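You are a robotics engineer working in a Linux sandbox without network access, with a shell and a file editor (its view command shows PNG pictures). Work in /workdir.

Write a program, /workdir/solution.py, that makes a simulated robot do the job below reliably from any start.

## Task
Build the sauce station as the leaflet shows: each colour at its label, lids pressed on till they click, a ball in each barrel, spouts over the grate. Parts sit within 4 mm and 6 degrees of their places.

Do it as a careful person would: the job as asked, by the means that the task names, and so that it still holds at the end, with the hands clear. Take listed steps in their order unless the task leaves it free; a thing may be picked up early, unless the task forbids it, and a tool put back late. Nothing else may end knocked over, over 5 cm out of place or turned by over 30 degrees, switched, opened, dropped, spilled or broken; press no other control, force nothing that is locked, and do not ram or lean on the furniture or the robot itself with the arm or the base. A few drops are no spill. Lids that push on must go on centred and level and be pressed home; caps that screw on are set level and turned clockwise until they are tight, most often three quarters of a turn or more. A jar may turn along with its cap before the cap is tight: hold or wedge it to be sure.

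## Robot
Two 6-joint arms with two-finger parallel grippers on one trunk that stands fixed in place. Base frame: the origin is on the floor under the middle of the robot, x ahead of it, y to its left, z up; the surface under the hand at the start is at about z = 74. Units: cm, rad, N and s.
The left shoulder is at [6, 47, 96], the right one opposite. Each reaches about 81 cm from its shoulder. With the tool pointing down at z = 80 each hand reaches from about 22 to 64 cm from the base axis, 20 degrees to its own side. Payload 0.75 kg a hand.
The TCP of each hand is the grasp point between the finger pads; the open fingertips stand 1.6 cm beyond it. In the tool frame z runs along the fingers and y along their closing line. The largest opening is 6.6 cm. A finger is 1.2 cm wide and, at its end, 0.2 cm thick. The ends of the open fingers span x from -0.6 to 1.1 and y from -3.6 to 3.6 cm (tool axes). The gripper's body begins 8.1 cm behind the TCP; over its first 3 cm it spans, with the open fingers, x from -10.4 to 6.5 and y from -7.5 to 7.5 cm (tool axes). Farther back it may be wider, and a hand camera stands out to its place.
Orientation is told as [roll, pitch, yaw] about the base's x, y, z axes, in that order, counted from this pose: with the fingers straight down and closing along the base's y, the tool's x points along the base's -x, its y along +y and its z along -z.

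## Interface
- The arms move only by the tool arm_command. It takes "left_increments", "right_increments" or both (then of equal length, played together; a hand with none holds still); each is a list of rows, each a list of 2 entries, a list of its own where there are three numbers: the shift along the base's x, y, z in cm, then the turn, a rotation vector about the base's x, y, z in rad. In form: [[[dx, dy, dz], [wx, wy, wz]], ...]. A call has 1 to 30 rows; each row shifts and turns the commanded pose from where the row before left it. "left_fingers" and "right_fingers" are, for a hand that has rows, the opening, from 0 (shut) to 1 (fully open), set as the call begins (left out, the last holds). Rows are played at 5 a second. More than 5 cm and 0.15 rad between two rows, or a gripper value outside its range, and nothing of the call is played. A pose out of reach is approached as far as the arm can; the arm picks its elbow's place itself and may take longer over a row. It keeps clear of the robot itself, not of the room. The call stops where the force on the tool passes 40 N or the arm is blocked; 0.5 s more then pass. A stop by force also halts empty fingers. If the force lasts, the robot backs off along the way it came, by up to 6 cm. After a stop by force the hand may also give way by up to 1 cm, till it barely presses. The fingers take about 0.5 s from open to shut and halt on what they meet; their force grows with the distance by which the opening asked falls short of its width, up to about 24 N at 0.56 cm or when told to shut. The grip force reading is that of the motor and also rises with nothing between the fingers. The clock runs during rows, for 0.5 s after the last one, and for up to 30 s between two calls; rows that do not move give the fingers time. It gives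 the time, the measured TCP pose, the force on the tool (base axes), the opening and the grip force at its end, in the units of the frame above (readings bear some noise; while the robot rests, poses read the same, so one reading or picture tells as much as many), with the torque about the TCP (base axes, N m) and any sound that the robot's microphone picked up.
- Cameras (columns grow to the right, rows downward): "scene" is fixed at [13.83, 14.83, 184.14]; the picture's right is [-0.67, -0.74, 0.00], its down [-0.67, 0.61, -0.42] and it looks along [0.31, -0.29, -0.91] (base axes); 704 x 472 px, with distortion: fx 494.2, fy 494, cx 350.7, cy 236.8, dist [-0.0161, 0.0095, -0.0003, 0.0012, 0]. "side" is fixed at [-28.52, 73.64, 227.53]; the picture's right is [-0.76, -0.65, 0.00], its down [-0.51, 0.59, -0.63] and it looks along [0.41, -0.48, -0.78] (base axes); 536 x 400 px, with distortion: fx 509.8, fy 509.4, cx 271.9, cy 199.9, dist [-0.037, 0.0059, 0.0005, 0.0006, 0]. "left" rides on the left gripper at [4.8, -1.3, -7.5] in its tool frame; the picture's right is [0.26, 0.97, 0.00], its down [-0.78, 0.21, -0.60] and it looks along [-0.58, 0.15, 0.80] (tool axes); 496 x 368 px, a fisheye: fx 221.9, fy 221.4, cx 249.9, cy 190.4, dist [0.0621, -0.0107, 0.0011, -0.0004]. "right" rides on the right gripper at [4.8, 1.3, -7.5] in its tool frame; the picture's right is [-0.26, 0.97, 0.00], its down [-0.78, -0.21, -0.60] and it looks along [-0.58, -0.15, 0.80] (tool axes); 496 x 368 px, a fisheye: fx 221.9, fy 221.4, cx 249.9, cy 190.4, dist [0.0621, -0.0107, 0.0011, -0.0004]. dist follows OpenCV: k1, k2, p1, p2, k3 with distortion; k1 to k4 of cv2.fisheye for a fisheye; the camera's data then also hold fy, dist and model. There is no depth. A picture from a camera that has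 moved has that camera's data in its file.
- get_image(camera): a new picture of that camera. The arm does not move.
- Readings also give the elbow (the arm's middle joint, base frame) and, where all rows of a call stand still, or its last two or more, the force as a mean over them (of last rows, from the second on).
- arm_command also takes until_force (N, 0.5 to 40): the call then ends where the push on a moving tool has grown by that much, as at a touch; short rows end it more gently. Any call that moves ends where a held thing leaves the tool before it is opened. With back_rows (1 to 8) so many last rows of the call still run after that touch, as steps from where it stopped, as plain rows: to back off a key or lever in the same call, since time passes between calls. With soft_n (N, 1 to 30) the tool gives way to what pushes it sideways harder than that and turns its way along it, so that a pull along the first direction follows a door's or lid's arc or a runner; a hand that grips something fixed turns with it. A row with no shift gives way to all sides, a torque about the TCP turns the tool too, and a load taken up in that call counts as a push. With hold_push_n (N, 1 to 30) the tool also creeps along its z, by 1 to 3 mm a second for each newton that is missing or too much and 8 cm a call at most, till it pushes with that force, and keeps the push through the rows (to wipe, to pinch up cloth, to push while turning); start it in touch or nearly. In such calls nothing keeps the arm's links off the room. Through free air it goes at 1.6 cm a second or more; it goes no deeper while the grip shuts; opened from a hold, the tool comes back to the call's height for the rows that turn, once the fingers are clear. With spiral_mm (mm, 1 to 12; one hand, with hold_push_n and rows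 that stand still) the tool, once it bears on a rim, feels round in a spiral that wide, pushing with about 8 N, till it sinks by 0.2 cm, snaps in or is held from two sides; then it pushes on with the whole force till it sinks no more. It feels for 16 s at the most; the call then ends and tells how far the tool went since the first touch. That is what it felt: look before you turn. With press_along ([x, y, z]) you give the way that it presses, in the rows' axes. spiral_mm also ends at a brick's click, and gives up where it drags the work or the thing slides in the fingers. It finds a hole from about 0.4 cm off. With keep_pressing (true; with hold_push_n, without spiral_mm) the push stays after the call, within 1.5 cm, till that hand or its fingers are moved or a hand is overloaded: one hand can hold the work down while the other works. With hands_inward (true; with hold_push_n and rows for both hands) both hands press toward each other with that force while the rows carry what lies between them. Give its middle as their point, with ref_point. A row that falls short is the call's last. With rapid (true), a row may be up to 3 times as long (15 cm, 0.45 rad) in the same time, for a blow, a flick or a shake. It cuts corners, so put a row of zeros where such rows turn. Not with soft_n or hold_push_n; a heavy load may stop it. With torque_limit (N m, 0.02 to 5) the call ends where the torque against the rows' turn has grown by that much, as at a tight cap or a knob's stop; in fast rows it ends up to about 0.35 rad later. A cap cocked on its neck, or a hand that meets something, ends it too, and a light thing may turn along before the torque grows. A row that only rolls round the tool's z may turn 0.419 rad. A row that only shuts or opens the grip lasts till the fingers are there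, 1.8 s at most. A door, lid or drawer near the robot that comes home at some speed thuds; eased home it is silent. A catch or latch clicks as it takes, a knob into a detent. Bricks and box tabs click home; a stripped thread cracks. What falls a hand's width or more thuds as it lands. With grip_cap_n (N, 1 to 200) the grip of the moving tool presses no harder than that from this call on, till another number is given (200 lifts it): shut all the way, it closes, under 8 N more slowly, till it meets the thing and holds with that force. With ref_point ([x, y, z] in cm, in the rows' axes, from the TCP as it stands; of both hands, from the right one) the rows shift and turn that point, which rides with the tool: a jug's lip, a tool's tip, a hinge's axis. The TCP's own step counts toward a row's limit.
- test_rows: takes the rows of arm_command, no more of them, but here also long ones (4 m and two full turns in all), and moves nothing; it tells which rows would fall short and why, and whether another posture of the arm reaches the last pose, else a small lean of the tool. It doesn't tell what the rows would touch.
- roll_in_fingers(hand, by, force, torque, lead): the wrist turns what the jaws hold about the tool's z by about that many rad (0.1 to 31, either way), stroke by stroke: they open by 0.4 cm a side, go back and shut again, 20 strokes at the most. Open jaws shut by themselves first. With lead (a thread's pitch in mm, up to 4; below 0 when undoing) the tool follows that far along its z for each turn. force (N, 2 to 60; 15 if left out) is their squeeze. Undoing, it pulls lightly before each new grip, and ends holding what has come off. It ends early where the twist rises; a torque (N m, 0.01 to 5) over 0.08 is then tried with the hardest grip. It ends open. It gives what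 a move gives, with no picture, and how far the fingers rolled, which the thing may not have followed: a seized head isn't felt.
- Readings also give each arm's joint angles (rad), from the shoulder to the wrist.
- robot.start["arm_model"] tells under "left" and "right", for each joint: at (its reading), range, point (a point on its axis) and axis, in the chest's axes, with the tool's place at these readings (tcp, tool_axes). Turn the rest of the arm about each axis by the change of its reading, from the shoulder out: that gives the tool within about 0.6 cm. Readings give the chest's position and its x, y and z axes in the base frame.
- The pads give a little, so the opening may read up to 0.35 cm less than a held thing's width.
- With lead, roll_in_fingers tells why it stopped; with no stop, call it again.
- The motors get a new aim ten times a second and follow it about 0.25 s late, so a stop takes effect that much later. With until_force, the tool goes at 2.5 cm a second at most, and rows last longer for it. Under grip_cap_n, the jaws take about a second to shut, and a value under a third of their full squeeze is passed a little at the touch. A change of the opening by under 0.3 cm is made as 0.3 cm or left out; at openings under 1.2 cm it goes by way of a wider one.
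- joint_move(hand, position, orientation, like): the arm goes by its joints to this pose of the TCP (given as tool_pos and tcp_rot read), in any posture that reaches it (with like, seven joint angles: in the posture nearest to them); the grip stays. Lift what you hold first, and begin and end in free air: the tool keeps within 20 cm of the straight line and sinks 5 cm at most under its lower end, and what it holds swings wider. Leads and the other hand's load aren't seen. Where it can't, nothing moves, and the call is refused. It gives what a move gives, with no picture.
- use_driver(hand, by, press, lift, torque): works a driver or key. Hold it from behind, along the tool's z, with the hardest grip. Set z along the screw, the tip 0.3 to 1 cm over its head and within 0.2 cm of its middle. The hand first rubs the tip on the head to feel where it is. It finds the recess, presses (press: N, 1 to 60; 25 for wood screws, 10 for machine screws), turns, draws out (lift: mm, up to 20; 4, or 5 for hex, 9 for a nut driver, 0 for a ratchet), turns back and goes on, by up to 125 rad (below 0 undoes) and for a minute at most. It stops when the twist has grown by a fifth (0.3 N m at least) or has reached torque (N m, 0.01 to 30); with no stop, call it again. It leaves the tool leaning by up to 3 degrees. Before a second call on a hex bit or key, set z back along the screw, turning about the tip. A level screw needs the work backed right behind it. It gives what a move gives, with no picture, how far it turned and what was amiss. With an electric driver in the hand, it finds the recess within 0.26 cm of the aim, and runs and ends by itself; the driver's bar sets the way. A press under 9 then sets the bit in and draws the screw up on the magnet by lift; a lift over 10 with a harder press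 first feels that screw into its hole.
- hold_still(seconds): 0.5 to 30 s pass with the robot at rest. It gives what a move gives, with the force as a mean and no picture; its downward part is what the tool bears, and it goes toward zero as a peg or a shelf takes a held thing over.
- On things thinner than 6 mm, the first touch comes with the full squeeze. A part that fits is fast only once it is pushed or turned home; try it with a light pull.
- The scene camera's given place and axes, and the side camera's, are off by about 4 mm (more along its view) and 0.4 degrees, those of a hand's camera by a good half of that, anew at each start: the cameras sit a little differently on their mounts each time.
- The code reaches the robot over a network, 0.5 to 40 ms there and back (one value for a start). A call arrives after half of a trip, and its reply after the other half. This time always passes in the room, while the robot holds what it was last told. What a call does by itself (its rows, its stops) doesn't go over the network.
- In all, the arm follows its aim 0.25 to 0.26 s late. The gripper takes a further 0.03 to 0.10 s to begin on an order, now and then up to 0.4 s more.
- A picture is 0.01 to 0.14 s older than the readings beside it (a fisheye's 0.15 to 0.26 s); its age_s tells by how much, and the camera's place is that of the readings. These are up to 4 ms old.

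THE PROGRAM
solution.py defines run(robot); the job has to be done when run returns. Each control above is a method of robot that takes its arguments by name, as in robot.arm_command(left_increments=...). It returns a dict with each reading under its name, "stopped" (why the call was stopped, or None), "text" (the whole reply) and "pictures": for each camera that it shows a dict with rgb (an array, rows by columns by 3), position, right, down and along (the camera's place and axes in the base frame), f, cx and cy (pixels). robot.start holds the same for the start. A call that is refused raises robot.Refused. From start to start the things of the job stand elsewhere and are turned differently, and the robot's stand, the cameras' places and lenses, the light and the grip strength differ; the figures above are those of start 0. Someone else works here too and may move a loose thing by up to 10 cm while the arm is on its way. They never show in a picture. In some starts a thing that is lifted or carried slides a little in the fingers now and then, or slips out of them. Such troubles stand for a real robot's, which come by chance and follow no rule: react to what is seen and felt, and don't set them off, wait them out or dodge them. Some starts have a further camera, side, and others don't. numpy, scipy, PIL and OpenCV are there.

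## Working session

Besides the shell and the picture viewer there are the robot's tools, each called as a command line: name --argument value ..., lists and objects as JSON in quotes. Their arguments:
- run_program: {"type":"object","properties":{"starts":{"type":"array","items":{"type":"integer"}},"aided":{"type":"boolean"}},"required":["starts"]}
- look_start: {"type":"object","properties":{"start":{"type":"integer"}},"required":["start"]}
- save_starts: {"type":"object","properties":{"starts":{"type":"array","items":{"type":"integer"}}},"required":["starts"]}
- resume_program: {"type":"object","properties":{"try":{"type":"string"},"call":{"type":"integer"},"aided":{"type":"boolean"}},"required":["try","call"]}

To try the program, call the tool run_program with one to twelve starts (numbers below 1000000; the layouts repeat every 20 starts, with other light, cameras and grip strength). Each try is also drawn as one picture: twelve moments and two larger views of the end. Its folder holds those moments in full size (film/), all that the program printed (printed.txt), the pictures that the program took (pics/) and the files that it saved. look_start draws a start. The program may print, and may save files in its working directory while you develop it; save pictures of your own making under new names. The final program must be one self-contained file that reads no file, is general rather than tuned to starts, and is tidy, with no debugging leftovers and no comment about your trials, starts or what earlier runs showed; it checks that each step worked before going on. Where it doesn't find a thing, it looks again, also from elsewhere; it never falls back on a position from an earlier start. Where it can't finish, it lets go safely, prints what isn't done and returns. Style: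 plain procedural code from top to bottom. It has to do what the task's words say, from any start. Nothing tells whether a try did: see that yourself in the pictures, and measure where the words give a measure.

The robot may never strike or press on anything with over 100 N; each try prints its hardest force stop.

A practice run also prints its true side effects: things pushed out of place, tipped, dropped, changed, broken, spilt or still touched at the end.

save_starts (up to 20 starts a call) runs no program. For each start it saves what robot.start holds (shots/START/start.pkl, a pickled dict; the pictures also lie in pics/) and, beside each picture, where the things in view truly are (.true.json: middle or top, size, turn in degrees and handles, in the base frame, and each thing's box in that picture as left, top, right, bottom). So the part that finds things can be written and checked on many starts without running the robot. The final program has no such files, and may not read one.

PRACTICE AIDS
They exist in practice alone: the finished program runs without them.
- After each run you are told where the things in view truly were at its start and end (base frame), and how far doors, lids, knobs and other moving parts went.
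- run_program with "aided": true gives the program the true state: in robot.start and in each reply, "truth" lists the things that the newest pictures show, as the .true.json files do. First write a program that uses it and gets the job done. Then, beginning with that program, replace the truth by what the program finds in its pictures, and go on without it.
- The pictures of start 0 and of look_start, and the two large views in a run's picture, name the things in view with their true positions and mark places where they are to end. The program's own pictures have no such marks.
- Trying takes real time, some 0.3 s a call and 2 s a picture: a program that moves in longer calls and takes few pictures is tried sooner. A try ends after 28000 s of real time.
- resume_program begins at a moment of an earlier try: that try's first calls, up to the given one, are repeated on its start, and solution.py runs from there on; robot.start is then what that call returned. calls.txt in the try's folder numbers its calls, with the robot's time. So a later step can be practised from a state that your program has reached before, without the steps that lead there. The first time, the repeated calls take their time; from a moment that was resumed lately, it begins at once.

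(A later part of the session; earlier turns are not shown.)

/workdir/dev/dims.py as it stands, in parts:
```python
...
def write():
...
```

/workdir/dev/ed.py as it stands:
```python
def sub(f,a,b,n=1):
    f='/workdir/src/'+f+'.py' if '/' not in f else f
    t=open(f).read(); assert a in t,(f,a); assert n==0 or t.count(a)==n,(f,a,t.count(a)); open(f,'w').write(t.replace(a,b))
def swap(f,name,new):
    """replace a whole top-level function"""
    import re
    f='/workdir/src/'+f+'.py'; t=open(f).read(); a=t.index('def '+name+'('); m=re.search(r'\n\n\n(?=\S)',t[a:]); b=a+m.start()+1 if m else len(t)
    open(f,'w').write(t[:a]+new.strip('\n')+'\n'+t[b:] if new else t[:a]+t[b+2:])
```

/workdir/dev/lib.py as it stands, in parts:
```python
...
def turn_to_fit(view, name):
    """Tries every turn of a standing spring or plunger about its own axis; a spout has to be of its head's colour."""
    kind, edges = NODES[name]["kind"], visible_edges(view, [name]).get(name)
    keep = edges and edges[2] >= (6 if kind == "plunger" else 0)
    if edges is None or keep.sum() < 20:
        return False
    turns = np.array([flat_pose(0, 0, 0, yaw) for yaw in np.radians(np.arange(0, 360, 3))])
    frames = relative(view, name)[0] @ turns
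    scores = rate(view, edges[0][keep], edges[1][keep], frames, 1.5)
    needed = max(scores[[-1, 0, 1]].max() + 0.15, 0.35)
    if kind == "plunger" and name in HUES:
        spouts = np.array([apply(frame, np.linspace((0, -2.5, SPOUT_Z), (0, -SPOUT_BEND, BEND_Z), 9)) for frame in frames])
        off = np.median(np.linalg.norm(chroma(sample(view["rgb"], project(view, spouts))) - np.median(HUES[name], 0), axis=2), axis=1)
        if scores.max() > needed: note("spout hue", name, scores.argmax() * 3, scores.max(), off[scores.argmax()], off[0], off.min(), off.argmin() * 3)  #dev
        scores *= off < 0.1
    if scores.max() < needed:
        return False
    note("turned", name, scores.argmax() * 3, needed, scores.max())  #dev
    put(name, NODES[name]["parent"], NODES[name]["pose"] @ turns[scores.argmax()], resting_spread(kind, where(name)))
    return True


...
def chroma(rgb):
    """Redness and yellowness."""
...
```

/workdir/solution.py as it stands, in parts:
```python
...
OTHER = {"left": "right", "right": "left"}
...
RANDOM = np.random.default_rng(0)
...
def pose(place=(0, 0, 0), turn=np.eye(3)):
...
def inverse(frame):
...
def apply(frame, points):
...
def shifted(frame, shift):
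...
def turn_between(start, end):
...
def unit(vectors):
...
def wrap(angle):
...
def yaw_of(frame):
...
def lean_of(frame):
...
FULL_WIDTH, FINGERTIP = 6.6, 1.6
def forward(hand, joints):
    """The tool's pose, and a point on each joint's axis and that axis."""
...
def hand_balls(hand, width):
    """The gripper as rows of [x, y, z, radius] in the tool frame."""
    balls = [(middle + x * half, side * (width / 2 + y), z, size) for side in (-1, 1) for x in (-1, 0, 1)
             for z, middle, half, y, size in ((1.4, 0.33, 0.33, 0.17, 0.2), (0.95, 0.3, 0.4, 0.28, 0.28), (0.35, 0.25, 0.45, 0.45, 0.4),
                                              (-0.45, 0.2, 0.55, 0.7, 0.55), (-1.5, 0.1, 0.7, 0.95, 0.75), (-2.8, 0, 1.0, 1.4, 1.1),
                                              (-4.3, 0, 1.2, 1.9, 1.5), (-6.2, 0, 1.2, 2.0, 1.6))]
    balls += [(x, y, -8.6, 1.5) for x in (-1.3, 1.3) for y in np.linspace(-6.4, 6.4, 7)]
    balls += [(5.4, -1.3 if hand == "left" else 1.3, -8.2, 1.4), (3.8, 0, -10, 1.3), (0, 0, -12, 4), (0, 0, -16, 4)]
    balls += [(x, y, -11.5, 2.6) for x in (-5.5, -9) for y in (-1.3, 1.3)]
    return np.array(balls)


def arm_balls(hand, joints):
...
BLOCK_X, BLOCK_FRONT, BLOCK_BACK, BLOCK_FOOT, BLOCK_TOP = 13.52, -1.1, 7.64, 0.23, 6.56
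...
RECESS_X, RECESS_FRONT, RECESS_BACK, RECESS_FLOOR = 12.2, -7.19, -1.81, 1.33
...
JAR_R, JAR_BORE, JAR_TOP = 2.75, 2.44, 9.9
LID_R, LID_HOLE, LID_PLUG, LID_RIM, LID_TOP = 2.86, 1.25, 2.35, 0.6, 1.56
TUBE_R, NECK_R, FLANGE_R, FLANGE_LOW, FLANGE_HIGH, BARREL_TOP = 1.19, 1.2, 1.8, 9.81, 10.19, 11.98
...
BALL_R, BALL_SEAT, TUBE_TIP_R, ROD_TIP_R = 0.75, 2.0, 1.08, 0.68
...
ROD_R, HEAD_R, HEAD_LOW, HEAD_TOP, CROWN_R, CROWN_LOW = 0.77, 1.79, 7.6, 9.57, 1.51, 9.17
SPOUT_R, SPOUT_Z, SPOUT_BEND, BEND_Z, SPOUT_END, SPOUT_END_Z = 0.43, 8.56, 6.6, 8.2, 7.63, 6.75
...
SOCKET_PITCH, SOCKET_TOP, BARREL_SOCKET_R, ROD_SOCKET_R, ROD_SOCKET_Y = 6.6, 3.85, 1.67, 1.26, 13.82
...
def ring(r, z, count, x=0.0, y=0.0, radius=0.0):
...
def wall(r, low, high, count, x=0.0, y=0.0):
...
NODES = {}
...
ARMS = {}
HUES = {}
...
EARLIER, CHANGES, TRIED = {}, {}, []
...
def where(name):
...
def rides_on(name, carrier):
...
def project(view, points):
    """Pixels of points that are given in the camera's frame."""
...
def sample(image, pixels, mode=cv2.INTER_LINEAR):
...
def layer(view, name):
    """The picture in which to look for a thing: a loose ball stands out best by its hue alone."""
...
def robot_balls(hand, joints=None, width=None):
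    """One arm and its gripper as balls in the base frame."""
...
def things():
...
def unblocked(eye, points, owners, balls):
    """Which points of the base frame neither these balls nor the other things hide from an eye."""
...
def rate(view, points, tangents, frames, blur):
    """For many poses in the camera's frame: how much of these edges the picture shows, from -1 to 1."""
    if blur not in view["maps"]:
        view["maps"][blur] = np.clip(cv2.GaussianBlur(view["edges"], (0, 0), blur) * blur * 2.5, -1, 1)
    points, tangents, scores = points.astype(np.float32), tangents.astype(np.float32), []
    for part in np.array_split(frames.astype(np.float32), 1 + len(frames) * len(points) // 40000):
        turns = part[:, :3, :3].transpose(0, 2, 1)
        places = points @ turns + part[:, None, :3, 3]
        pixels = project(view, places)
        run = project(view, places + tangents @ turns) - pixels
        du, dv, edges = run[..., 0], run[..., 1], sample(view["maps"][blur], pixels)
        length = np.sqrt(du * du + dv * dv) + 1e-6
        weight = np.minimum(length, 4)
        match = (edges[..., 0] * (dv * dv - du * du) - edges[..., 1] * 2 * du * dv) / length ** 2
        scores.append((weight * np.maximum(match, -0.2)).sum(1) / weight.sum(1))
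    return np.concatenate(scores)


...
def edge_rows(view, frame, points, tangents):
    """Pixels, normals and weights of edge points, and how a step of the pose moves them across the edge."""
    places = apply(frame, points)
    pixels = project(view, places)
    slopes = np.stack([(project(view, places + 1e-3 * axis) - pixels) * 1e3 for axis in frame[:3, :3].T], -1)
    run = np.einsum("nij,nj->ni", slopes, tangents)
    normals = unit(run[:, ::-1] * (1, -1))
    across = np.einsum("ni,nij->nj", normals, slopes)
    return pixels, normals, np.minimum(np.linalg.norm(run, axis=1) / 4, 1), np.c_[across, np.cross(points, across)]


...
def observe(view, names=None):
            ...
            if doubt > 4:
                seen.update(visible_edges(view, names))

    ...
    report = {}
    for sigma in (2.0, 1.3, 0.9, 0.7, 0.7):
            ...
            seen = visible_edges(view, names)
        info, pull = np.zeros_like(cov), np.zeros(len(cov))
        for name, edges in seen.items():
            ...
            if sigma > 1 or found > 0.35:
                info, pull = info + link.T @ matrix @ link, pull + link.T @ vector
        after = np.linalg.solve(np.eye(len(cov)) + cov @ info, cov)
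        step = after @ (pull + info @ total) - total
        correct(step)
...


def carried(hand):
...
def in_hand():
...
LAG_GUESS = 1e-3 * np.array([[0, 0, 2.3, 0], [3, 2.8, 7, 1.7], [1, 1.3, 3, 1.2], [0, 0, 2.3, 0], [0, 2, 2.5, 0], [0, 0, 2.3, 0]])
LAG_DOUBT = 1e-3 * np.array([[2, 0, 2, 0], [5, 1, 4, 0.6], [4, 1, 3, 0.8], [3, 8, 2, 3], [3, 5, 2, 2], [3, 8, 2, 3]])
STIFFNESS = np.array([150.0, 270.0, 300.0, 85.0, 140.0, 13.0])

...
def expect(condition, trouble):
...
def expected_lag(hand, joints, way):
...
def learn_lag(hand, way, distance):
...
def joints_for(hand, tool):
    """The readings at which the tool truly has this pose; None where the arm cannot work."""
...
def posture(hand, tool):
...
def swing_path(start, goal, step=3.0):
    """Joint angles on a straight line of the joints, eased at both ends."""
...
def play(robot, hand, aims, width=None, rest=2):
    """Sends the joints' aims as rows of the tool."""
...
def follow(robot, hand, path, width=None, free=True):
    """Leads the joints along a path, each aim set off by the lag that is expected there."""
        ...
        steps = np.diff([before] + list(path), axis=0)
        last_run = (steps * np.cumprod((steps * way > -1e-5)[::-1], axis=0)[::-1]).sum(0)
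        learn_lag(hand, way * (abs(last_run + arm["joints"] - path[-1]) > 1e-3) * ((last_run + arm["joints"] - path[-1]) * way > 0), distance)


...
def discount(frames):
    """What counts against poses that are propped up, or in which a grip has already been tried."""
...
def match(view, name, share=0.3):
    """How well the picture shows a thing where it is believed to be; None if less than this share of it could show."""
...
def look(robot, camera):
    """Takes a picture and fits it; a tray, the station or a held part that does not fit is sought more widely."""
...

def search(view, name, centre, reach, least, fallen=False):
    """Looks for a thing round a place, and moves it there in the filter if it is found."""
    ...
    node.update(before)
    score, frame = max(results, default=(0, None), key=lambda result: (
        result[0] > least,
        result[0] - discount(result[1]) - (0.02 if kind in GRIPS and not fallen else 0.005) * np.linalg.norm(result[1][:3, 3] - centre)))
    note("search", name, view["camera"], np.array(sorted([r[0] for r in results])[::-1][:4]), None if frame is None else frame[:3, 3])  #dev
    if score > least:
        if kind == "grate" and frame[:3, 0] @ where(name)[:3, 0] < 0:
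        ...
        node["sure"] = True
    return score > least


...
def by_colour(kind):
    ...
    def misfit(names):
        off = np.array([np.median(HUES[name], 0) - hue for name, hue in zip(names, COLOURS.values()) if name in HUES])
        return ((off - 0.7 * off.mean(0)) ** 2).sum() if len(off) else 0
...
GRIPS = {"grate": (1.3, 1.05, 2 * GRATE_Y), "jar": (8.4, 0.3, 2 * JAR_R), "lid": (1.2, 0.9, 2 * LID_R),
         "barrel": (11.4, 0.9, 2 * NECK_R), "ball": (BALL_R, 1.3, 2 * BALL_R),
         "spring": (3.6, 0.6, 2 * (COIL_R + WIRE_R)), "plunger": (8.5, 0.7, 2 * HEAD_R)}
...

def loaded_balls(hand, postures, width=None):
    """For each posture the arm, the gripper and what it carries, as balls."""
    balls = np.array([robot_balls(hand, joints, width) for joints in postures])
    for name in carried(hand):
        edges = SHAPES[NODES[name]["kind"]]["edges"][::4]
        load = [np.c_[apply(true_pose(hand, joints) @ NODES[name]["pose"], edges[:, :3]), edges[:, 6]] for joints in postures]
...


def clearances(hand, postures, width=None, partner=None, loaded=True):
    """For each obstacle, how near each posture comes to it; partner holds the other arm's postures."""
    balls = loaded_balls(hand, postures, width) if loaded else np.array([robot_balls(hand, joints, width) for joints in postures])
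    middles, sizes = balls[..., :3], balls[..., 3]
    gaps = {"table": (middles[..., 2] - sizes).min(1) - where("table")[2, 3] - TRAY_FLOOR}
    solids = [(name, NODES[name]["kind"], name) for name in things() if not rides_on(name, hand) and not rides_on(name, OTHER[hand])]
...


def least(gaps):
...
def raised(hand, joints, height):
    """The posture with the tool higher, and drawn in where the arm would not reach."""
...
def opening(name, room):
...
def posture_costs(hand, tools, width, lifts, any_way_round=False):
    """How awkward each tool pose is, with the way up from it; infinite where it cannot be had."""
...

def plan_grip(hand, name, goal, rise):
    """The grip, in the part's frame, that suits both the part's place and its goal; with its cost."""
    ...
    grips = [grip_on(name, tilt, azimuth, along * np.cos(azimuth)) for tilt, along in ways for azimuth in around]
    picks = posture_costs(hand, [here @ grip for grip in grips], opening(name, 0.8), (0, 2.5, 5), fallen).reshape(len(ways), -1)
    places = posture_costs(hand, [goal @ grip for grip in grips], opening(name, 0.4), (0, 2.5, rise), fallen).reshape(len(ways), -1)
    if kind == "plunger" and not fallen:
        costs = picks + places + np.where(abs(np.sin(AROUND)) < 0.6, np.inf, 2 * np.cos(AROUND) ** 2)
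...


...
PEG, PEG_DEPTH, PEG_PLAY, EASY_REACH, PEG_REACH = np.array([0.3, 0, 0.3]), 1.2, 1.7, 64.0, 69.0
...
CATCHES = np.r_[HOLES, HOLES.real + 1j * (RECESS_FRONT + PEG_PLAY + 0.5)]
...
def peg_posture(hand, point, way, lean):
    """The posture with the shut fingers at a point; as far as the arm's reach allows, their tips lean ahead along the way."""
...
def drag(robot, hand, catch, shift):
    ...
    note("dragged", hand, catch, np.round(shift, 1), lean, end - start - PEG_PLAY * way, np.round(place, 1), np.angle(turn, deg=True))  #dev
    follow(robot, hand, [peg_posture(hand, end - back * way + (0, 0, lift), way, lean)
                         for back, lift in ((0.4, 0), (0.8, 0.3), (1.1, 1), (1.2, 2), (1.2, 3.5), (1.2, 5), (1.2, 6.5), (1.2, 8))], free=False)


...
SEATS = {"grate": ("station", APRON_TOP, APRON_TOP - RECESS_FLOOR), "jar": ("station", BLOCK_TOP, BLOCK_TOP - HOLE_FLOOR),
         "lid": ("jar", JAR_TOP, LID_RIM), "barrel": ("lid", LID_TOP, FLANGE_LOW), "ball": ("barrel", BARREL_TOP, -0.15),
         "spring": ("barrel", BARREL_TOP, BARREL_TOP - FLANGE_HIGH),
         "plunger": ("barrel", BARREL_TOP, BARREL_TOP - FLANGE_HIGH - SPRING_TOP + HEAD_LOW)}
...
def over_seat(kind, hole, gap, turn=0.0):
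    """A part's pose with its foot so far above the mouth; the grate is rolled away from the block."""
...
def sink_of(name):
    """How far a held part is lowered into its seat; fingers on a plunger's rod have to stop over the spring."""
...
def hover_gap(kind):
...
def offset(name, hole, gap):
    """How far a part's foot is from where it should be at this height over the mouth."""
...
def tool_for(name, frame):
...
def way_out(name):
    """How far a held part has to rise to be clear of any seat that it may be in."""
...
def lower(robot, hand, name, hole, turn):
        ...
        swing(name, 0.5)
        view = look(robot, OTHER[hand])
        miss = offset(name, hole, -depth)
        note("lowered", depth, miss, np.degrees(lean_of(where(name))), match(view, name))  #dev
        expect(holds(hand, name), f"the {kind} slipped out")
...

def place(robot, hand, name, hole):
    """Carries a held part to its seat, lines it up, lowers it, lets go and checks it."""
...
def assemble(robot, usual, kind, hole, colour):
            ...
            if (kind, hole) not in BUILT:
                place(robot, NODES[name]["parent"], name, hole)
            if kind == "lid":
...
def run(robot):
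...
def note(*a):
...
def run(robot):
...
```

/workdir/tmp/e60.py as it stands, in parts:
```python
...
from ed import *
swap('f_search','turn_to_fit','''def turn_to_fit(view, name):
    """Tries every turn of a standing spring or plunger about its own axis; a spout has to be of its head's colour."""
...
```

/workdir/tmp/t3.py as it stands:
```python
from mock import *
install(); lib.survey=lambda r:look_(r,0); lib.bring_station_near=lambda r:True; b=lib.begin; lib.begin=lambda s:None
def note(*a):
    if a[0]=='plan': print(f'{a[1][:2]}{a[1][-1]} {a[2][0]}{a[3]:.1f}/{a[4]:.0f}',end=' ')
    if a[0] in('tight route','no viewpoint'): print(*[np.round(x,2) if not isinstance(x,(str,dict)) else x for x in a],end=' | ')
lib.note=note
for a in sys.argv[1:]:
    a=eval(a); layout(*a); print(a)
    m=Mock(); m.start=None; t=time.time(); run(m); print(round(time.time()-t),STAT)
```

```bash
cd /workdir && python - <<'EOF'
import sys; sys.path.insert(0,'dev')
from ed import *
sub('f_search','        scores *= off < 0.1\n','        scores *= off < min(off[0] + 0.03, 0.1)\n')
sub('f_search','''        if scores.max() > needed: note("spout hue", name, scores.argmax() * 3, scores.max(), off[scores.argmax()], off[0], off.min(), off.argmin() * 3)  #dev\n''','')
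EOF
python build.py final && wc solution.py && python -m pyflakes solution.py; python - <<'EOF'
import ast,re,collections
t=open('/workdir/solution.py').read()
tree=ast.parse(t)
names=collections.Counter(n.id for n in ast.walk(tree) if isinstance(n,ast.Name) and isinstance(n.ctx,ast.Load))
top=[]
for n in tree.body:
    if isinstance(n,(ast.FunctionDef,ast.ClassDef)): top.append(n.name)
    elif isinstance(n,ast.Assign):
        top+=[x.id for tt in n.targets for x in ast.walk(tt) if isinstance(x,ast.Name) and isinstance(x.ctx,ast.Store)]
print('unused top',[n for n in top if not names[n]])
for f in ast.walk(tree):
    if isinstance(f,ast.FunctionDef):
        loads={n.id for n in ast.walk(f) if isinstance(n,ast.Name) and isinstance(n.ctx,ast.Load)}
        st={n.id for n in ast.walk(f) if isinstance(n,ast.Name) and isinstance(n.ctx,ast.Store)}|{a.arg for a in f.args.args}
        u=[s for s in st-loads if s!='_']
        if u: print(f.name,'unused',u)
        sh=[s for s in st if s in top]
        if sh: print(f.name,'shadows',sh)
L=t.splitlines()
print(collections.Counter(min(len(l)//10*10,150) for l in L if len(l)>110))
print([i for i in range(len(L)-2) if not any(L[i:i+3])])
print([i+1 for i,l in enumerate(L) if re.search(r'note\(|_Proxy|#dev|print\(',l)])
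EOF
```

```text
  2174  14031 109838 solution.py
unused top []
pose shadows ['place']
forward shadows ['place']
rate shadows ['match', 'run']
edge_rows shadows ['run']
observe shadows ['pull']
search shadows ['least']
by_colour shadows ['hue']
plan_grip shadows ['rise']
dragged shadows ['place']
room_round shadows ['place']
awkwardness shadows ['place']
plan_strokes shadows ['place']
drag shadows ['place']
bring_station_near shadows ['place']
seek shadows ['place']
lower unused ['view']
misfit shadows ['hue']
Counter({110: 83, 120: 60, 130: 28, 140: 9})
[704, 705, 1249, 1250]
[2171, 2173]
python3.13: No module named pyflakes
```

```bash
cd /workdir && cat dev/verify.py; ls runs/022_start167 runs/022_start167/film; cat runs/022_start167/printed.txt | head -20; cat dev/ed.py; which black ruff autopep8 yapf
```

```text
from tools import *
# last logged truth of every built part, in the station's frame (aided runs)
for d in sorted(glob.glob('/workdir/runs/'+sys.argv[1]+'*')):
    L=pickle.load(open(d+'/log.pkl','rb')); T=[e['reply'].get('truth',[]) for e in L['log'] if e['name']=='get_image']
    st=None; last={}
    for tt in T:
        for t in tt:
            if 'station' in t['name']: st=t
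        for t in tt:
            if st and 'station' not in t['name']:
                p=apply(inverse(flat_pose(*st['centre'][:2],74,np.radians(st['yaw']))),t['centre']); h=int(np.clip(round(p[0]/8.6),-1,1))
                if abs(p[0]-8.6*h)<1.5 and abs(p[1])<6: last[t['name'].split()[-1],h]=(p,t['tilt'],t['name'],(t['yaw']-st['yaw']+90)%180-90)
    s=[]
    for k in('grate','jar','lid','barrel','ball','spring','plunger'):
        v=[last[k,h] for h in(-1,0,1) if (k,h) in last]
        s.append(f"{k[:3]}{len(v)} z{min(x[0][2] for x in v):.1f}-{max(x[0][2] for x in v):.1f}"+(' '+''.join(x[2][0] for x in v) if k in('jar','lid','plunger') else '')+(f" y{max(abs(x[3]) for x in v):.0f}" if k in('plunger','grate') else '')+(f" t{max(x[1] for x in v)}" if k!='ball' else '') if v else k[:3]+'?')
    print(d[-3:],' | '.join(s))
runs/022_start167:
calls.txt
film
film.png
log.pkl
notes.txt
pics
printed.txt
solution.py

runs/022_start167/film:
00_0s.png
01_56s.png
02_111s.png
03_181s.png
04_271s.png
05_420s.png
06_651s.png
07_782s.png
08_918s.png
09_1131s.png
10_1330s.png
11_1569s.png
mishap 763 plunger 1 the plunger is not where it was
mishap 766 plunger 1 the plunger is out of reach
The sauce station is built.
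calls 892 real 1260 cpu 161
def sub(f,a,b,n=1):
    f='/workdir/src/'+f+'.py' if '/' not in f else f
    t=open(f).read(); assert a in t,(f,a); assert n==0 or t.count(a)==n,(f,a,t.count(a)); open(f,'w').write(t.replace(a,b))
def swap(f,name,new):
    """replace a whole top-level function"""
    import re
    f='/workdir/src/'+f+'.py'; t=open(f).read(); a=t.index('def '+name+'('); m=re.search(r'\n\n\n(?=\S)',t[a:]); b=a+m.start()+1 if m else len(t)
    open(f,'w').write(t[:a]+new.strip('\n')+'\n'+t[b:] if new else t[:a]+t[b+2:])which: no black in (/usr/local/sbin:/usr/local/bin:/usr/sbin:/usr/bin:/sbin:/bin)
which: no ruff in (/usr/local/sbin:/usr/local/bin:/usr/sbin:/usr/bin:/sbin:/bin)
which: no autopep8 in (/usr/local/sbin:/usr/local/bin:/usr/sbin:/usr/bin:/sbin:/bin)
which: no yapf in (/usr/local/sbin:/usr/local/bin:/usr/sbin:/usr/bin:/sbin:/bin)
```

```bash
cd /workdir && for f in src/*.py; do awk -v f=$(basename $f .py) 'length($0)>128 && $0 !~ /#dev$/ {print f":"NR": "$0}' $f; done
```

```text
a_geometry:132:              for z, middle, half, y, size in ((1.4, 0.33, 0.33, 0.17, 0.2), (0.95, 0.3, 0.4, 0.28, 0.28), (0.35, 0.25, 0.45, 0.45, 0.4),
a_geometry:133:                                               (-0.45, 0.2, 0.55, 0.7, 0.55), (-1.5, 0.1, 0.7, 0.95, 0.75), (-2.8, 0, 1.0, 1.4, 1.1),
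b_shapes:119:         "jar": shape([ring(JAR_R, JAR_TOP, 40), ring(JAR_BORE, JAR_TOP, 30), ring(JAR_R, 0, 40), wall(JAR_R, 0.2, JAR_TOP - 0.2, 22)],
b_shapes:122:                      cylinders=[(0, 0, LID_R, LID_RIM, LID_TOP), (0, 0, LID_PLUG, 0, LID_RIM)], mouths=[(0, 0, LID_HOLE, LID_TOP)]),
b_shapes:127:                         cylinders=[(0, 0, TUBE_TIP_R, 0, 0.3), (0, 0, TUBE_R, 0.3, FLANGE_LOW), (0, 0, FLANGE_R, FLANGE_LOW, FLANGE_HIGH),
b_shapes:129:         "ball": shape([ring(BALL_R, 0, 20) + [0, 0, BALL_R, 0, 0, 0, 0]], cylinders=[(0, 0, 0.8 * BALL_R, 0.2 * BALL_R, 1.8 * BALL_R)]),
b_shapes:131:         "plunger": shape([ring(CROWN_R, HEAD_TOP, 28), ring(HEAD_R, CROWN_LOW, 28), ring(HEAD_R, HEAD_LOW, 28), ring(ROD_TIP_R, 0, 16),
d_vision:90:         a, b, off = (low - margin - points[:, 2]) / ray[:, 2], (high + margin - points[:, 2]) / ray[:, 2], points[:, :2] - (x, y)
d_vision:105:     return np.r_[np.c_[apply(forward(hand, joints)[0] @ NODES[hand]["pose"], balls[:, :3]), balls[:, 3]], arm_balls(hand, joints)]
d_vision:184:         draws = np.r_[best, best[np.minimum(*picks)] + 0.6 * RANDOM.normal(size=(420, 30)) @ (best - best.mean(0)) / np.sqrt(30)]
d_vision:258:     for name, together in [(name, standing) for name in leader] + [(name, [n for n in seen if rides_on(n, name)]) for name in seen]:
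e_motion:6: LAG_GUESS = 1e-3 * np.array([[0, 0, 2.3, 0], [3, 2.8, 7, 1.7], [1, 1.3, 3, 1.2], [0, 0, 2.3, 0], [0, 2, 2.5, 0], [0, 0, 2.3, 0]])
e_motion:132:         learn_lag(hand, way * (abs(last_run + arm["joints"] - path[-1]) > 1e-3) * ((last_run + arm["joints"] - path[-1]) * way > 0), distance)
f_search:27:         wide, tall = np.hypot(points[..., 0] - x, points[..., 1] - y) - r, np.maximum(low - points[..., 2], points[..., 2] - high)
f_search:28:         distance = np.minimum(distance, np.hypot(np.maximum(wide, 0), np.maximum(tall, 0)) + np.minimum(np.maximum(wide, tall), 0))
f_search:107:             tangents = tangents * np.where(tangents[:, 2:] != 0, 1, np.clip(1.8 * abs(unit(eye - (0, 0, FLANGE_LOW))[2]), 0.3, 1))
f_search:109:         scores[sides == side] = rate(layer(view, name), points[::skip], tangents[::skip] * skip, inverse(camera) @ frames[sides == side], blur)
f_search:122:     tries = sum((np.linalg.norm(frames[..., :3, 3] - tried[:3, 3], axis=-1) < 2) & (frames[..., :3, 2] @ tried[:3, 2] > 0.9) for tried in TRIED)
f_search:232:         off = np.median(np.linalg.norm(chroma(sample(view["rgb"], project(view, spouts))) - np.median(HUES[name], 0), axis=2), axis=1)
f_search:315:         result[0] - discount(result[1]) - (0.02 if kind in GRIPS and not fallen else 0.005) * np.linalg.norm(result[1][:3, 3] - centre)))
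f_search:371:             spots[name] = [(*(JAR_R * spin(2, angle) @ unit(eye * (1, 1, 0)))[:2], z) for angle in (-0.6, 0, 0.6) for z in (7, 7.7, 8.4, 9.1)]
f_search:375:             spots = {f"label {i}": [((i - 1) * HOLE_PITCH + x, BLOCK_FRONT, z) for x in np.linspace(-2.6, 2.6, 6) for z in (4.1, 5.4)]
f_search:395:                 ("ball", "jar tray", side * SEAT_PITCH, 0, 0.07), ("lid", "jar tray", side * 8.7, 8.8, 0), ("jar", "jar tray", side * 8.7, 19, 0),
g_plan:33:     balls = loaded_balls(hand, postures, width) if loaded else np.array([robot_balls(hand, joints, width) for joints in postures])
g_plan:36:     solids = [(name, NODES[name]["kind"], name) for name in things() if not rides_on(name, hand) and not rides_on(name, OTHER[hand])]
g_plan:66:     follow(robot, hand, [raised(hand, ARMS[hand]["joints"], part) for part in np.linspace(0, height, int(height) + 2)[1:]], width, False)
g_plan:75:         legs = [swing_path(start, first, 2.2) if up else [], swing_path(first, last), swing_path(last, goal, 2.2) if down else []]
g_plan:128:         column = [joints_for(hand, shifted(tool, (0, 0, lift))) for lift in lifts] if abs(aside) < 1.9 or any_way_round else [None]
g_plan:149:     places = posture_costs(hand, [goal @ grip for grip in grips], opening(name, 0.4), (0, 2.5, rise), fallen).reshape(len(ways), -1)
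g_plan:177:     gaps = least(clearances(hand, [joints for _, joints, _ in options], FULL_WIDTH, (partner or []) + [ARMS[OTHER[hand]]["joints"]]))
g_plan:182:             cost += 6 * (~unblocked(apply(tool, NODES[hand + " camera"]["pose"][:3, 3]), points, np.full(len(points), ""), screen)).mean()
g_plan:204:         joints, askew = joints_for(hand, pose(point + (0, 0, height) - turn @ mount[:3, 3], turn)), np.pi - lean_of(turn @ mount[:3, :3])
g_plan:205:         if joints is not None and askew < 0.68 and (np.hypot(*turn[:2] @ (ahead[:, :3] - mount[:3, 3]).T) > ahead[:, 3] + 0.7).all():
h_slide:104:         play(robot, hand, np.linspace(arm["aim"], aim - expected_lag(hand, wanted, np.sign(wanted - arm["joints"])), 7)[1:], rest=1)
h_slide:115:     inside = np.array([CATCHES[catch].real, CATCHES[catch].imag, BLOCK_TOP - PEG_DEPTH if catch < 3 else RECESS_FLOOR + FINGERTIP - PEG[2]])
h_slide:139:                          for back, lift in ((0.4, 0), (0.8, 0.3), (1.1, 1), (1.2, 2), (1.2, 3.5), (1.2, 5), (1.2, 6.5), (1.2, 8))], free=False)
i_job:126:         expect(NODES[name]["sure"] and np.linalg.norm((frame - planned)[:3, 3]) < 2 and np.linalg.norm(turn_between(planned, frame)) < 0.2,
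i_job:179:     feet = np.array([over_seat(kind, hole, 0)[:3, 3] for hole in range(3) if SEATS[kind][0] == "station" or (SEATS[kind][0], hole) in BUILT])
i_job:275:     miss, yaw = frame[:3, 3] - apply(where(base), mouth - (0, 0, SEATS[kind][2])), wrap(yaw_of(frame) - yaw_of(where("station")))
i_job:314:     postures = [posture(hand, tool_for(name, over_seat(kind, hole, gap, turn))) for gap in (0.5, hover_gap(kind), -sink_of(name))]
i_job:414:     return min(loose, key=lambda name: 20 * (not NODES[name]["sure"]) - 40 * (way_out(name) > 0 and np.hypot(*offset(name, hole, 0)[:2]) < 3)
```

```bash
cd /workdir && cat > tmp/e61.py <<'EOF'
import sys,re; sys.path.insert(0,'dev')
from ed import *
sub('a_geometry','''    balls = [(middle + x * half, side * (width / 2 + y), z, size) for side in (-1, 1) for x in (-1, 0, 1)
             for z, middle, half, y, size in ((1.4, 0.33, 0.33, 0.17, 0.2), (0.95, 0.3, 0.4, 0.28, 0.28), (0.35, 0.25, 0.45, 0.45, 0.4),
                                              (-0.45, 0.2, 0.55, 0.7, 0.55), (-1.5, 0.1, 0.7, 0.95, 0.75), (-2.8, 0, 1.0, 1.4, 1.1),
                                              (-4.3, 0, 1.2, 1.9, 1.5), (-6.2, 0, 1.2, 2.0, 1.6))]
''','''    finger = ((1.4, 0.33, 0.33, 0.17, 0.2), (0.95, 0.3, 0.4, 0.28, 0.28), (0.35, 0.25, 0.45, 0.45, 0.4),
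              (-0.45, 0.2, 0.55, 0.7, 0.55), (-1.5, 0.1, 0.7, 0.95, 0.75), (-2.8, 0, 1.0, 1.4, 1.1),
              (-4.3, 0, 1.2, 1.9, 1.5), (-6.2, 0, 1.2, 2.0, 1.6))
    balls = [(middle + x * half, side * (width / 2 + y), z, size)
             for side in (-1, 1) for x in (-1, 0, 1) for z, middle, half, y, size in finger]
''')
sub('b_shapes','ring(JAR_R, 0, 40), wall(JAR_R, 0.2, JAR_TOP - 0.2, 22)],\n                     cylinders','ring(JAR_R, 0, 40),\n                      wall(JAR_R, 0.2, JAR_TOP - 0.2, 22)],\n                     cylinders')
sub('b_shapes','(0, 0, LID_PLUG, 0, LID_RIM)], mouths','(0, 0, LID_PLUG, 0, LID_RIM)],\n                     mouths')
sub('b_shapes','''(0, 0, TUBE_R, 0.3, FLANGE_LOW), (0, 0, FLANGE_R, FLANGE_LOW, FLANGE_HIGH),
                                   (0, 0, NECK_R, FLANGE_HIGH, BARREL_TOP)], mouths''','''(0, 0, TUBE_R, 0.3, FLANGE_LOW),
                                   (0, 0, FLANGE_R, FLANGE_LOW, FLANGE_HIGH), (0, 0, NECK_R, FLANGE_HIGH, BARREL_TOP)],
                        mouths''')
sub('b_shapes','[0, 0, BALL_R, 0, 0, 0, 0]], cylinders','[0, 0, BALL_R, 0, 0, 0, 0]],\n                      cylinders')
sub('b_shapes','''ring(HEAD_R, HEAD_LOW, 28), ring(ROD_TIP_R, 0, 16),
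                          wall(HEAD_R''','''ring(HEAD_R, HEAD_LOW, 28),
                          ring(ROD_TIP_R, 0, 16), wall(HEAD_R''')
sub('d_vision','''        a, b, off = (low - margin - points[:, 2]) / ray[:, 2], (high + margin - points[:, 2]) / ray[:, 2], points[:, :2] - (x, y)
''','''        a, b = (low - margin - points[:, 2]) / ray[:, 2], (high + margin - points[:, 2]) / ray[:, 2]
        off = points[:, :2] - (x, y)
''')
sub('d_vision','''    return np.r_[np.c_[apply(forward(hand, joints)[0] @ NODES[hand]["pose"], balls[:, :3]), balls[:, 3]], arm_balls(hand, joints)]
''','''    tool = forward(hand, joints)[0] @ NODES[hand]["pose"]
    return np.r_[np.c_[apply(tool, balls[:, :3]), balls[:, 3]], arm_balls(hand, joints)]
''')
sub('d_vision','''        draws = np.r_[best, best[np.minimum(*picks)] + 0.6 * RANDOM.normal(size=(420, 30)) @ (best - best.mean(0)) / np.sqrt(30)]
''','''        scatter = 0.6 * RANDOM.normal(size=(420, 30)) @ (best - best.mean(0)) / np.sqrt(30)
        draws = np.r_[best, best[np.minimum(*picks)] + scatter]
''')
sub('d_vision','''    for name, together in [(name, standing) for name in leader] + [(name, [n for n in seen if rides_on(n, name)]) for name in seen]:
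''','''    stacks = [(name, [rider for rider in seen if rides_on(rider, name)]) for name in seen]
    for name, together in [(name, standing) for name in leader] + stacks:
''')
sub('d_vision','''        run = project(view, places + tangents @ turns) - pixels
        du, dv, edges = run[..., 0], run[..., 1],''','''        stride = project(view, places + tangents @ turns) - pixels
        du, dv, edges = stride[..., 0], stride[..., 1],''')
sub('d_vision','''        match = (edges[..., 0]''','''        agreement = (edges[..., 0]''')
sub('d_vision','np.maximum(match, -0.2)','np.maximum(agreement, -0.2)')
sub('d_vision','''    run = np.einsum("nij,nj->ni", slopes, tangents)
    normals = unit(run[''','''    stride = np.einsum("nij,nj->ni", slopes, tangents)
    normals = unit(stride[''')
sub('d_vision','np.linalg.norm(run, axis=1)','np.linalg.norm(stride, axis=1)')
sub('d_vision','info, pull = np.zeros_like','info, drive = np.zeros_like')
sub('d_vision','info, pull = info + link.T @ matrix @ link, pull +','info, drive = info + link.T @ matrix @ link, drive +')
sub('d_vision','(pull + info @ total)','(drive + info @ total)')
sub('e_motion','[1, 1.3, 3, 1.2], [0, 0, 2.3, 0], [0, 2, 2.5, 0]','[1, 1.3, 3, 1.2],\n                             [0, 0, 2.3, 0], [0, 2, 2.5, 0]')
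sub('e_motion','[4, 1, 3, 0.8], [3, 8, 2, 3], [3, 5','[4, 1, 3, 0.8],\n                             [3, 8, 2, 3], [3, 5')
sub('e_motion','''        last_run = (steps * np.cumprod((steps * way > -1e-5)[::-1], axis=0)[::-1]).sum(0)
        learn_lag(hand, way * (abs(last_run + arm["joints"] - path[-1]) > 1e-3) * ((last_run + arm["joints"] - path[-1]) * way > 0), distance)
''','''        last_run = (steps * np.cumprod((steps * way > -1e-5)[::-1], axis=0)[::-1]).sum(0) + arm["joints"] - path[-1]
        learn_lag(hand, way * (last_run * way > 1e-3), distance)
''')
sub('f_search','''        wide, tall = np.hypot(points[..., 0] - x, points[..., 1] - y) - r, np.maximum(low - points[..., 2], points[..., 2] - high)
        distance = np.minimum(distance, np.hypot(np.maximum(wide, 0), np.maximum(tall, 0)) + np.minimum(np.maximum(wide, tall), 0))
''','''        wide = np.hypot(points[..., 0] - x, points[..., 1] - y) - r
        tall = np.maximum(low - points[..., 2], points[..., 2] - high)
        outside = np.hypot(np.maximum(wide, 0), np.maximum(tall, 0))
        distance = np.minimum(distance, outside + np.minimum(np.maximum(wide, tall), 0))
''')
sub('f_search','''            tangents = tangents * np.where(tangents[:, 2:] != 0, 1, np.clip(1.8 * abs(unit(eye - (0, 0, FLANGE_LOW))[2]), 0.3, 1))
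        skip = 1 + len(points) // 90
        scores[sides == side] = rate(layer(view, name), points[::skip], tangents[::skip] * skip, inverse(camera) @ frames[sides == side], blur)
''','''            share = np.clip(1.8 * abs(unit(eye - (0, 0, FLANGE_LOW))[2]), 0.3, 1)
            tangents = tangents * np.where(tangents[:, 2:] != 0, 1, share)
        skip, local = 1 + len(points) // 90, inverse(camera) @ frames[sides == side]
        scores[sides == side] = rate(layer(view, name), points[::skip], tangents[::skip] * skip, local, blur)
''')
sub('f_search','> 0.9) for tried in TRIED)','> 0.9)\n                for tried in TRIED)')
sub('f_search','''        spouts = np.array([apply(frame, np.linspace((0, -2.5, SPOUT_Z), (0, -SPOUT_BEND, BEND_Z), 9)) for frame in frames])
        off = np.median(np.linalg.norm(chroma(sample(view["rgb"], project(view, spouts))) - np.median(HUES[name], 0), axis=2), axis=1)
''','''        spout = np.linspace((0, -2.5, SPOUT_Z), (0, -SPOUT_BEND, BEND_Z), 9)
        seen = chroma(sample(view["rgb"], project(view, np.array([apply(frame, spout) for frame in frames]))))
        off = np.median(np.linalg.norm(seen - np.median(HUES[name], 0), axis=2), axis=1)
''')
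sub('f_search','def search(view, name, centre, reach, least, fallen=False)','def search(view, name, centre, reach, needed, fallen=False)')
sub('f_search','''    score, frame = max(results, default=(0, None), key=lambda result: (
        result[0] > least,
        result[0] - discount(result[1]) - (0.02 if kind in GRIPS and not fallen else 0.005) * np.linalg.norm(result[1][:3, 3] - centre)))
''','''    toll = 0.02 if kind in GRIPS and not fallen else 0.005
    score, frame = max(results, default=(0, None), key=lambda result: (
        result[0] > needed, result[0] - discount(result[1]) - toll * np.linalg.norm(result[1][:3, 3] - centre)))
''')
sub('f_search','    if score > least:','    if score > needed:')
sub('f_search','    return score > least','    return score > needed')
sub('f_search','[:2], z) for angle in (-0.6, 0, 0.6)','[:2], z)\n                           for angle in (-0.6, 0, 0.6)')
sub('f_search','''BLOCK_FRONT, z) for x in np.linspace(-2.6, 2.6, 6) for z in (4.1, 5.4)]
                     for i in range(3)}''','''BLOCK_FRONT, z)
                                    for x in np.linspace(-2.6, 2.6, 6) for z in (4.1, 5.4)] for i in range(3)}''')
sub('f_search','''8.8, 0), ("jar", "jar tray", side * 8.7, 19, 0),
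                ("spring", "pump tray", 0.3 + side * 6.4, -7.5, 0), ("barrel", "pump tray", side * SOCKET_PITCH, 0, 0),
''','''8.8, 0),
                ("jar", "jar tray", side * 8.7, 19, 0), ("spring", "pump tray", 0.3 + side * 6.4, -7.5, 0),
                ("barrel", "pump tray", side * SOCKET_PITCH, 0, 0),
''')
sub('f_search','np.median(HUES[name], 0) - hue for name, hue in zip','np.median(HUES[name], 0) - usual for name, usual in zip')
sub('g_plan','''    balls = loaded_balls(hand, postures, width) if loaded else np.array([robot_balls(hand, joints, width) for joints in postures])
''','''    balls = loaded_balls(hand, postures, width, loaded)
''')
sub('g_plan','def loaded_balls(hand, postures, width=None):','def loaded_balls(hand, postures, width=None, loaded=True):')
sub('g_plan','    for name in carried(hand):\n        edges','    for name in carried(hand) if loaded else ():\n        edges')
sub('g_plan','''for name in things() if not rides_on(name, hand) and not rides_on(name, OTHER[hand])]''','''for name in things() if name not in held]''')
sub('g_plan','''    middles, sizes = balls[..., :3], balls[..., 3]
''','''    middles, sizes, held = balls[..., :3], balls[..., 3], in_hand()
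''')
sub('g_plan','''    follow(robot, hand, [raised(hand, ARMS[hand]["joints"], part) for part in np.linspace(0, height, int(height) + 2)[1:]], width, False)
''','''    parts = np.linspace(0, height, int(height) + 2)[1:]
    follow(robot, hand, [raised(hand, ARMS[hand]["joints"], part) for part in parts], width, free=False)
''')
sub('g_plan','''        legs = [swing_path(start, first, 2.2) if up else [], swing_path(first, last), swing_path(last, goal, 2.2) if down else []]
        path = sum(legs, [])
''','''        path = (swing_path(start, first, 2.2) if up else []) + swing_path(first, last)
        path += swing_path(last, goal, 2.2) if down else []
''')
sub('g_plan','''        column = [joints_for(hand, shifted(tool, (0, 0, lift))) for lift in lifts] if abs(aside) < 1.9 or any_way_round else [None]
''','''        if abs(aside) >= 1.9 and not any_way_round:
            continue
        column = [joints_for(hand, shifted(tool, (0, 0, lift))) for lift in lifts]
''')
sub('g_plan','def plan_grip(hand, name, goal, rise):','def plan_grip(hand, name, goal, headroom):')
sub('g_plan','''    picks = posture_costs(hand, [here @ grip for grip in grips], opening(name, 0.8), (0, 2.5, 5), fallen).reshape(len(ways), -1)
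    places = posture_costs(hand, [goal @ grip for grip in grips], opening(name, 0.4), (0, 2.5, rise), fallen).reshape(len(ways), -1)
''','''    picks, places = (posture_costs(hand, frame @ grips, opening(name, room), (0, 2.5, lift), fallen).reshape(len(ways), -1)
                     for frame, room, lift in ((here, 0.8, 5), (goal, 0.4, headroom)))
''')
sub('g_plan','''    gaps = least(clearances(hand, [joints for _, joints, _ in options], FULL_WIDTH, (partner or []) + [ARMS[OTHER[hand]]["joints"]]))
    screen, best = robot_balls(OTHER[hand], partner[0] if partner else None), (np.inf, None)
''','''    partner = (partner or []) + [ARMS[OTHER[hand]]["joints"]]
    gaps = least(clearances(hand, [joints for _, joints, _ in options], FULL_WIDTH, partner))
    screen, best = robot_balls(OTHER[hand], partner[0]), (np.inf, None)
''')
sub('g_plan','''            cost += 6 * (~unblocked(apply(tool, NODES[hand + " camera"]["pose"][:3, 3]), points, np.full(len(points), ""), screen)).mean()
''','''            eye = apply(tool, NODES[hand + " camera"]["pose"][:3, 3])
            cost += 6 * (~unblocked(eye, points, np.full(len(points), ""), screen)).mean()
''')
sub('g_plan','''        joints, askew = joints_for(hand, pose(point + (0, 0, height) - turn @ mount[:3, 3], turn)), np.pi - lean_of(turn @ mount[:3, :3])
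        if joints is not None and askew < 0.68 and (np.hypot(*turn[:2] @ (ahead[:, :3] - mount[:3, 3]).T) > ahead[:, 3] + 0.7).all():
''','''        joints = joints_for(hand, pose(point + (0, 0, height) - turn @ mount[:3, 3], turn))
        askew = np.pi - lean_of(turn @ mount[:3, :3])
        free_sight = (np.hypot(*turn[:2] @ (ahead[:, :3] - mount[:3, 3]).T) > ahead[:, 3] + 0.7).all()
        if joints is not None and askew < 0.68 and free_sight:
''')
sub('h_slide','''        play(robot, hand, np.linspace(arm["aim"], aim - expected_lag(hand, wanted, np.sign(wanted - arm["joints"])), 7)[1:], rest=1)
''','''        aim -= expected_lag(hand, wanted, np.sign(wanted - arm["joints"]))
        play(robot, hand, np.linspace(arm["aim"], aim, 7)[1:], rest=1)
''')
sub('h_slide','''    inside = np.array([CATCHES[catch].real, CATCHES[catch].imag, BLOCK_TOP - PEG_DEPTH if catch < 3 else RECESS_FLOOR + FINGERTIP - PEG[2]])
''','''    height = BLOCK_TOP - PEG_DEPTH if catch < 3 else RECESS_FLOOR + FINGERTIP - PEG[2]
    inside = np.array([CATCHES[catch].real, CATCHES[catch].imag, height])
''')
sub('h_slide','''    follow(robot, hand, [peg_posture(hand, end - back * way + (0, 0, lift), way, lean)
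                         for back, lift in ((0.4, 0), (0.8, 0.3), (1.1, 1), (1.2, 2), (1.2, 3.5), (1.2, 5), (1.2, 6.5), (1.2, 8))], free=False)
''','''    retreat = ((0.4, 0), (0.8, 0.3), (1.1, 1), (1.2, 2), (1.2, 3.5), (1.2, 5), (1.2, 6.5), (1.2, 8))
    follow(robot, hand, [peg_posture(hand, end - back * way + (0, 0, lift), way, lean) for back, lift in retreat], free=False)
''')
sub('i_job','''        expect(NODES[name]["sure"] and np.linalg.norm((frame - planned)[:3, 3]) < 2 and np.linalg.norm(turn_between(planned, frame)) < 0.2,
               f"the {kind} is not where it was")
''','''        moved = np.linalg.norm((frame - planned)[:3, 3]) > 2 or np.linalg.norm(turn_between(planned, frame)) > 0.2
        expect(NODES[name]["sure"] and not moved, f"the {kind} is not where it was")
''')
sub('i_job','for hole in range(3) if SEATS[kind][0] == "station" or','for hole in range(3)\n                     if SEATS[kind][0] == "station" or')
sub('i_job','''    miss, yaw = frame[:3, 3] - apply(where(base), mouth - (0, 0, SEATS[kind][2])), wrap(yaw_of(frame) - yaw_of(where("station")))
''','''    miss = frame[:3, 3] - apply(where(base), mouth - (0, 0, SEATS[kind][2]))
    yaw = wrap(yaw_of(frame) - yaw_of(where("station")))
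''')
sub('i_job','''    postures = [posture(hand, tool_for(name, over_seat(kind, hole, gap, turn))) for gap in (0.5, hover_gap(kind), -sink_of(name))]
''','''    gaps = (0.5, hover_gap(kind), -sink_of(name))
    postures = [posture(hand, tool_for(name, over_seat(kind, hole, gap, turn))) for gap in gaps]
''')
sub('i_job','''    return min(loose, key=lambda name: 20 * (not NODES[name]["sure"]) - 40 * (way_out(name) > 0 and np.hypot(*offset(name, hole, 0)[:2]) < 3)
               + min(plan_grip(hand, name, over_seat(kind, hole, 0), 3)[1], 30))
''','''    at_seat = [name for name in loose if way_out(name) > 0 and np.hypot(*offset(name, hole, 0)[:2]) < 3]
    return min(loose, key=lambda name: min(plan_grip(hand, name, over_seat(kind, hole, 0), 3)[1], 30)
               + 20 * (not NODES[name]["sure"]) - 40 * (name in at_seat))
''')
sub('i_job','def place(robot','def build_in(robot')
sub('i_job','                place(robot, NODES','                build_in(robot, NODES')
sub('i_job','''        view = look(robot, OTHER[hand])
        miss = offset(name, hole, -depth)
        note("lowered", depth, miss, np.degrees(lean_of(where(name))), match(view, name))  #dev''','''        look(robot, OTHER[hand])
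        miss = offset(name, hole, -depth)
        note("lowered", depth, miss, np.degrees(lean_of(where(name))))  #dev''')
import glob
for f in glob.glob('src/*.py'):
    t=open(f).read(); open(f,'w').write(t.rstrip('\n')+'\n')
EOF
python tmp/e61.py && python build.py final && awk 'length($0)>128' solution.py | wc -l; grep -n "place(" dev/*.py tmp/t3.py | grep -v replace | head; python build.py && time ./py tmp/t3.py "(5,(48,-3.2,-90))" 2>&1 | tail -8
```

```text
1
dev/lib.py:1959:def place(robot, hand, name, hole):
dev/lib.py:2098:                place(robot, NODES[name]["parent"], name, hole)
(5, (48, -3.2, -90))
gre r11.6/5 tight route right -2.31 [4.06 1.64] {'surroundings': 0.4} | ja1 l7.7/50 ja0 l3.1/35 ja2 l3.1/35 li0 l8.5/50 li2 l6.8/30 li1 l6.3/15 ba0 r4.4/45 ba1 r3.7/30 ba2 r3.3/15 ba0 l4.8/0 NO OVERHEAD
ba1 l4.2/0 ba2 l3.8/0 sp0 r2.3/40 sp1 r1.9/25 sp2 r1.5/10 pl2 r5.1/45 tight route right -1.02 [4.06 4.47] {} | pl0 r4.7/40 pl1 r3.8/30 The sauce station is built.
38 {'pics': 228, 'rows': 2753}
real	0m39.136s
user	0m38.002s
sys	0m0.925s
```

```bash
cd /workdir && awk 'length($0)>128 && $0 !~ /#dev$/' src/*.py; rm -rf tmp/src_023; cp -r src tmp/src_023
```

```text
                          ring(ROD_TIP_R, 0, 16), wall(HEAD_R, HEAD_LOW + 0.1, CROWN_LOW - 0.1, 4), wall(ROD_R, 0.5, HEAD_LOW, 20),
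```

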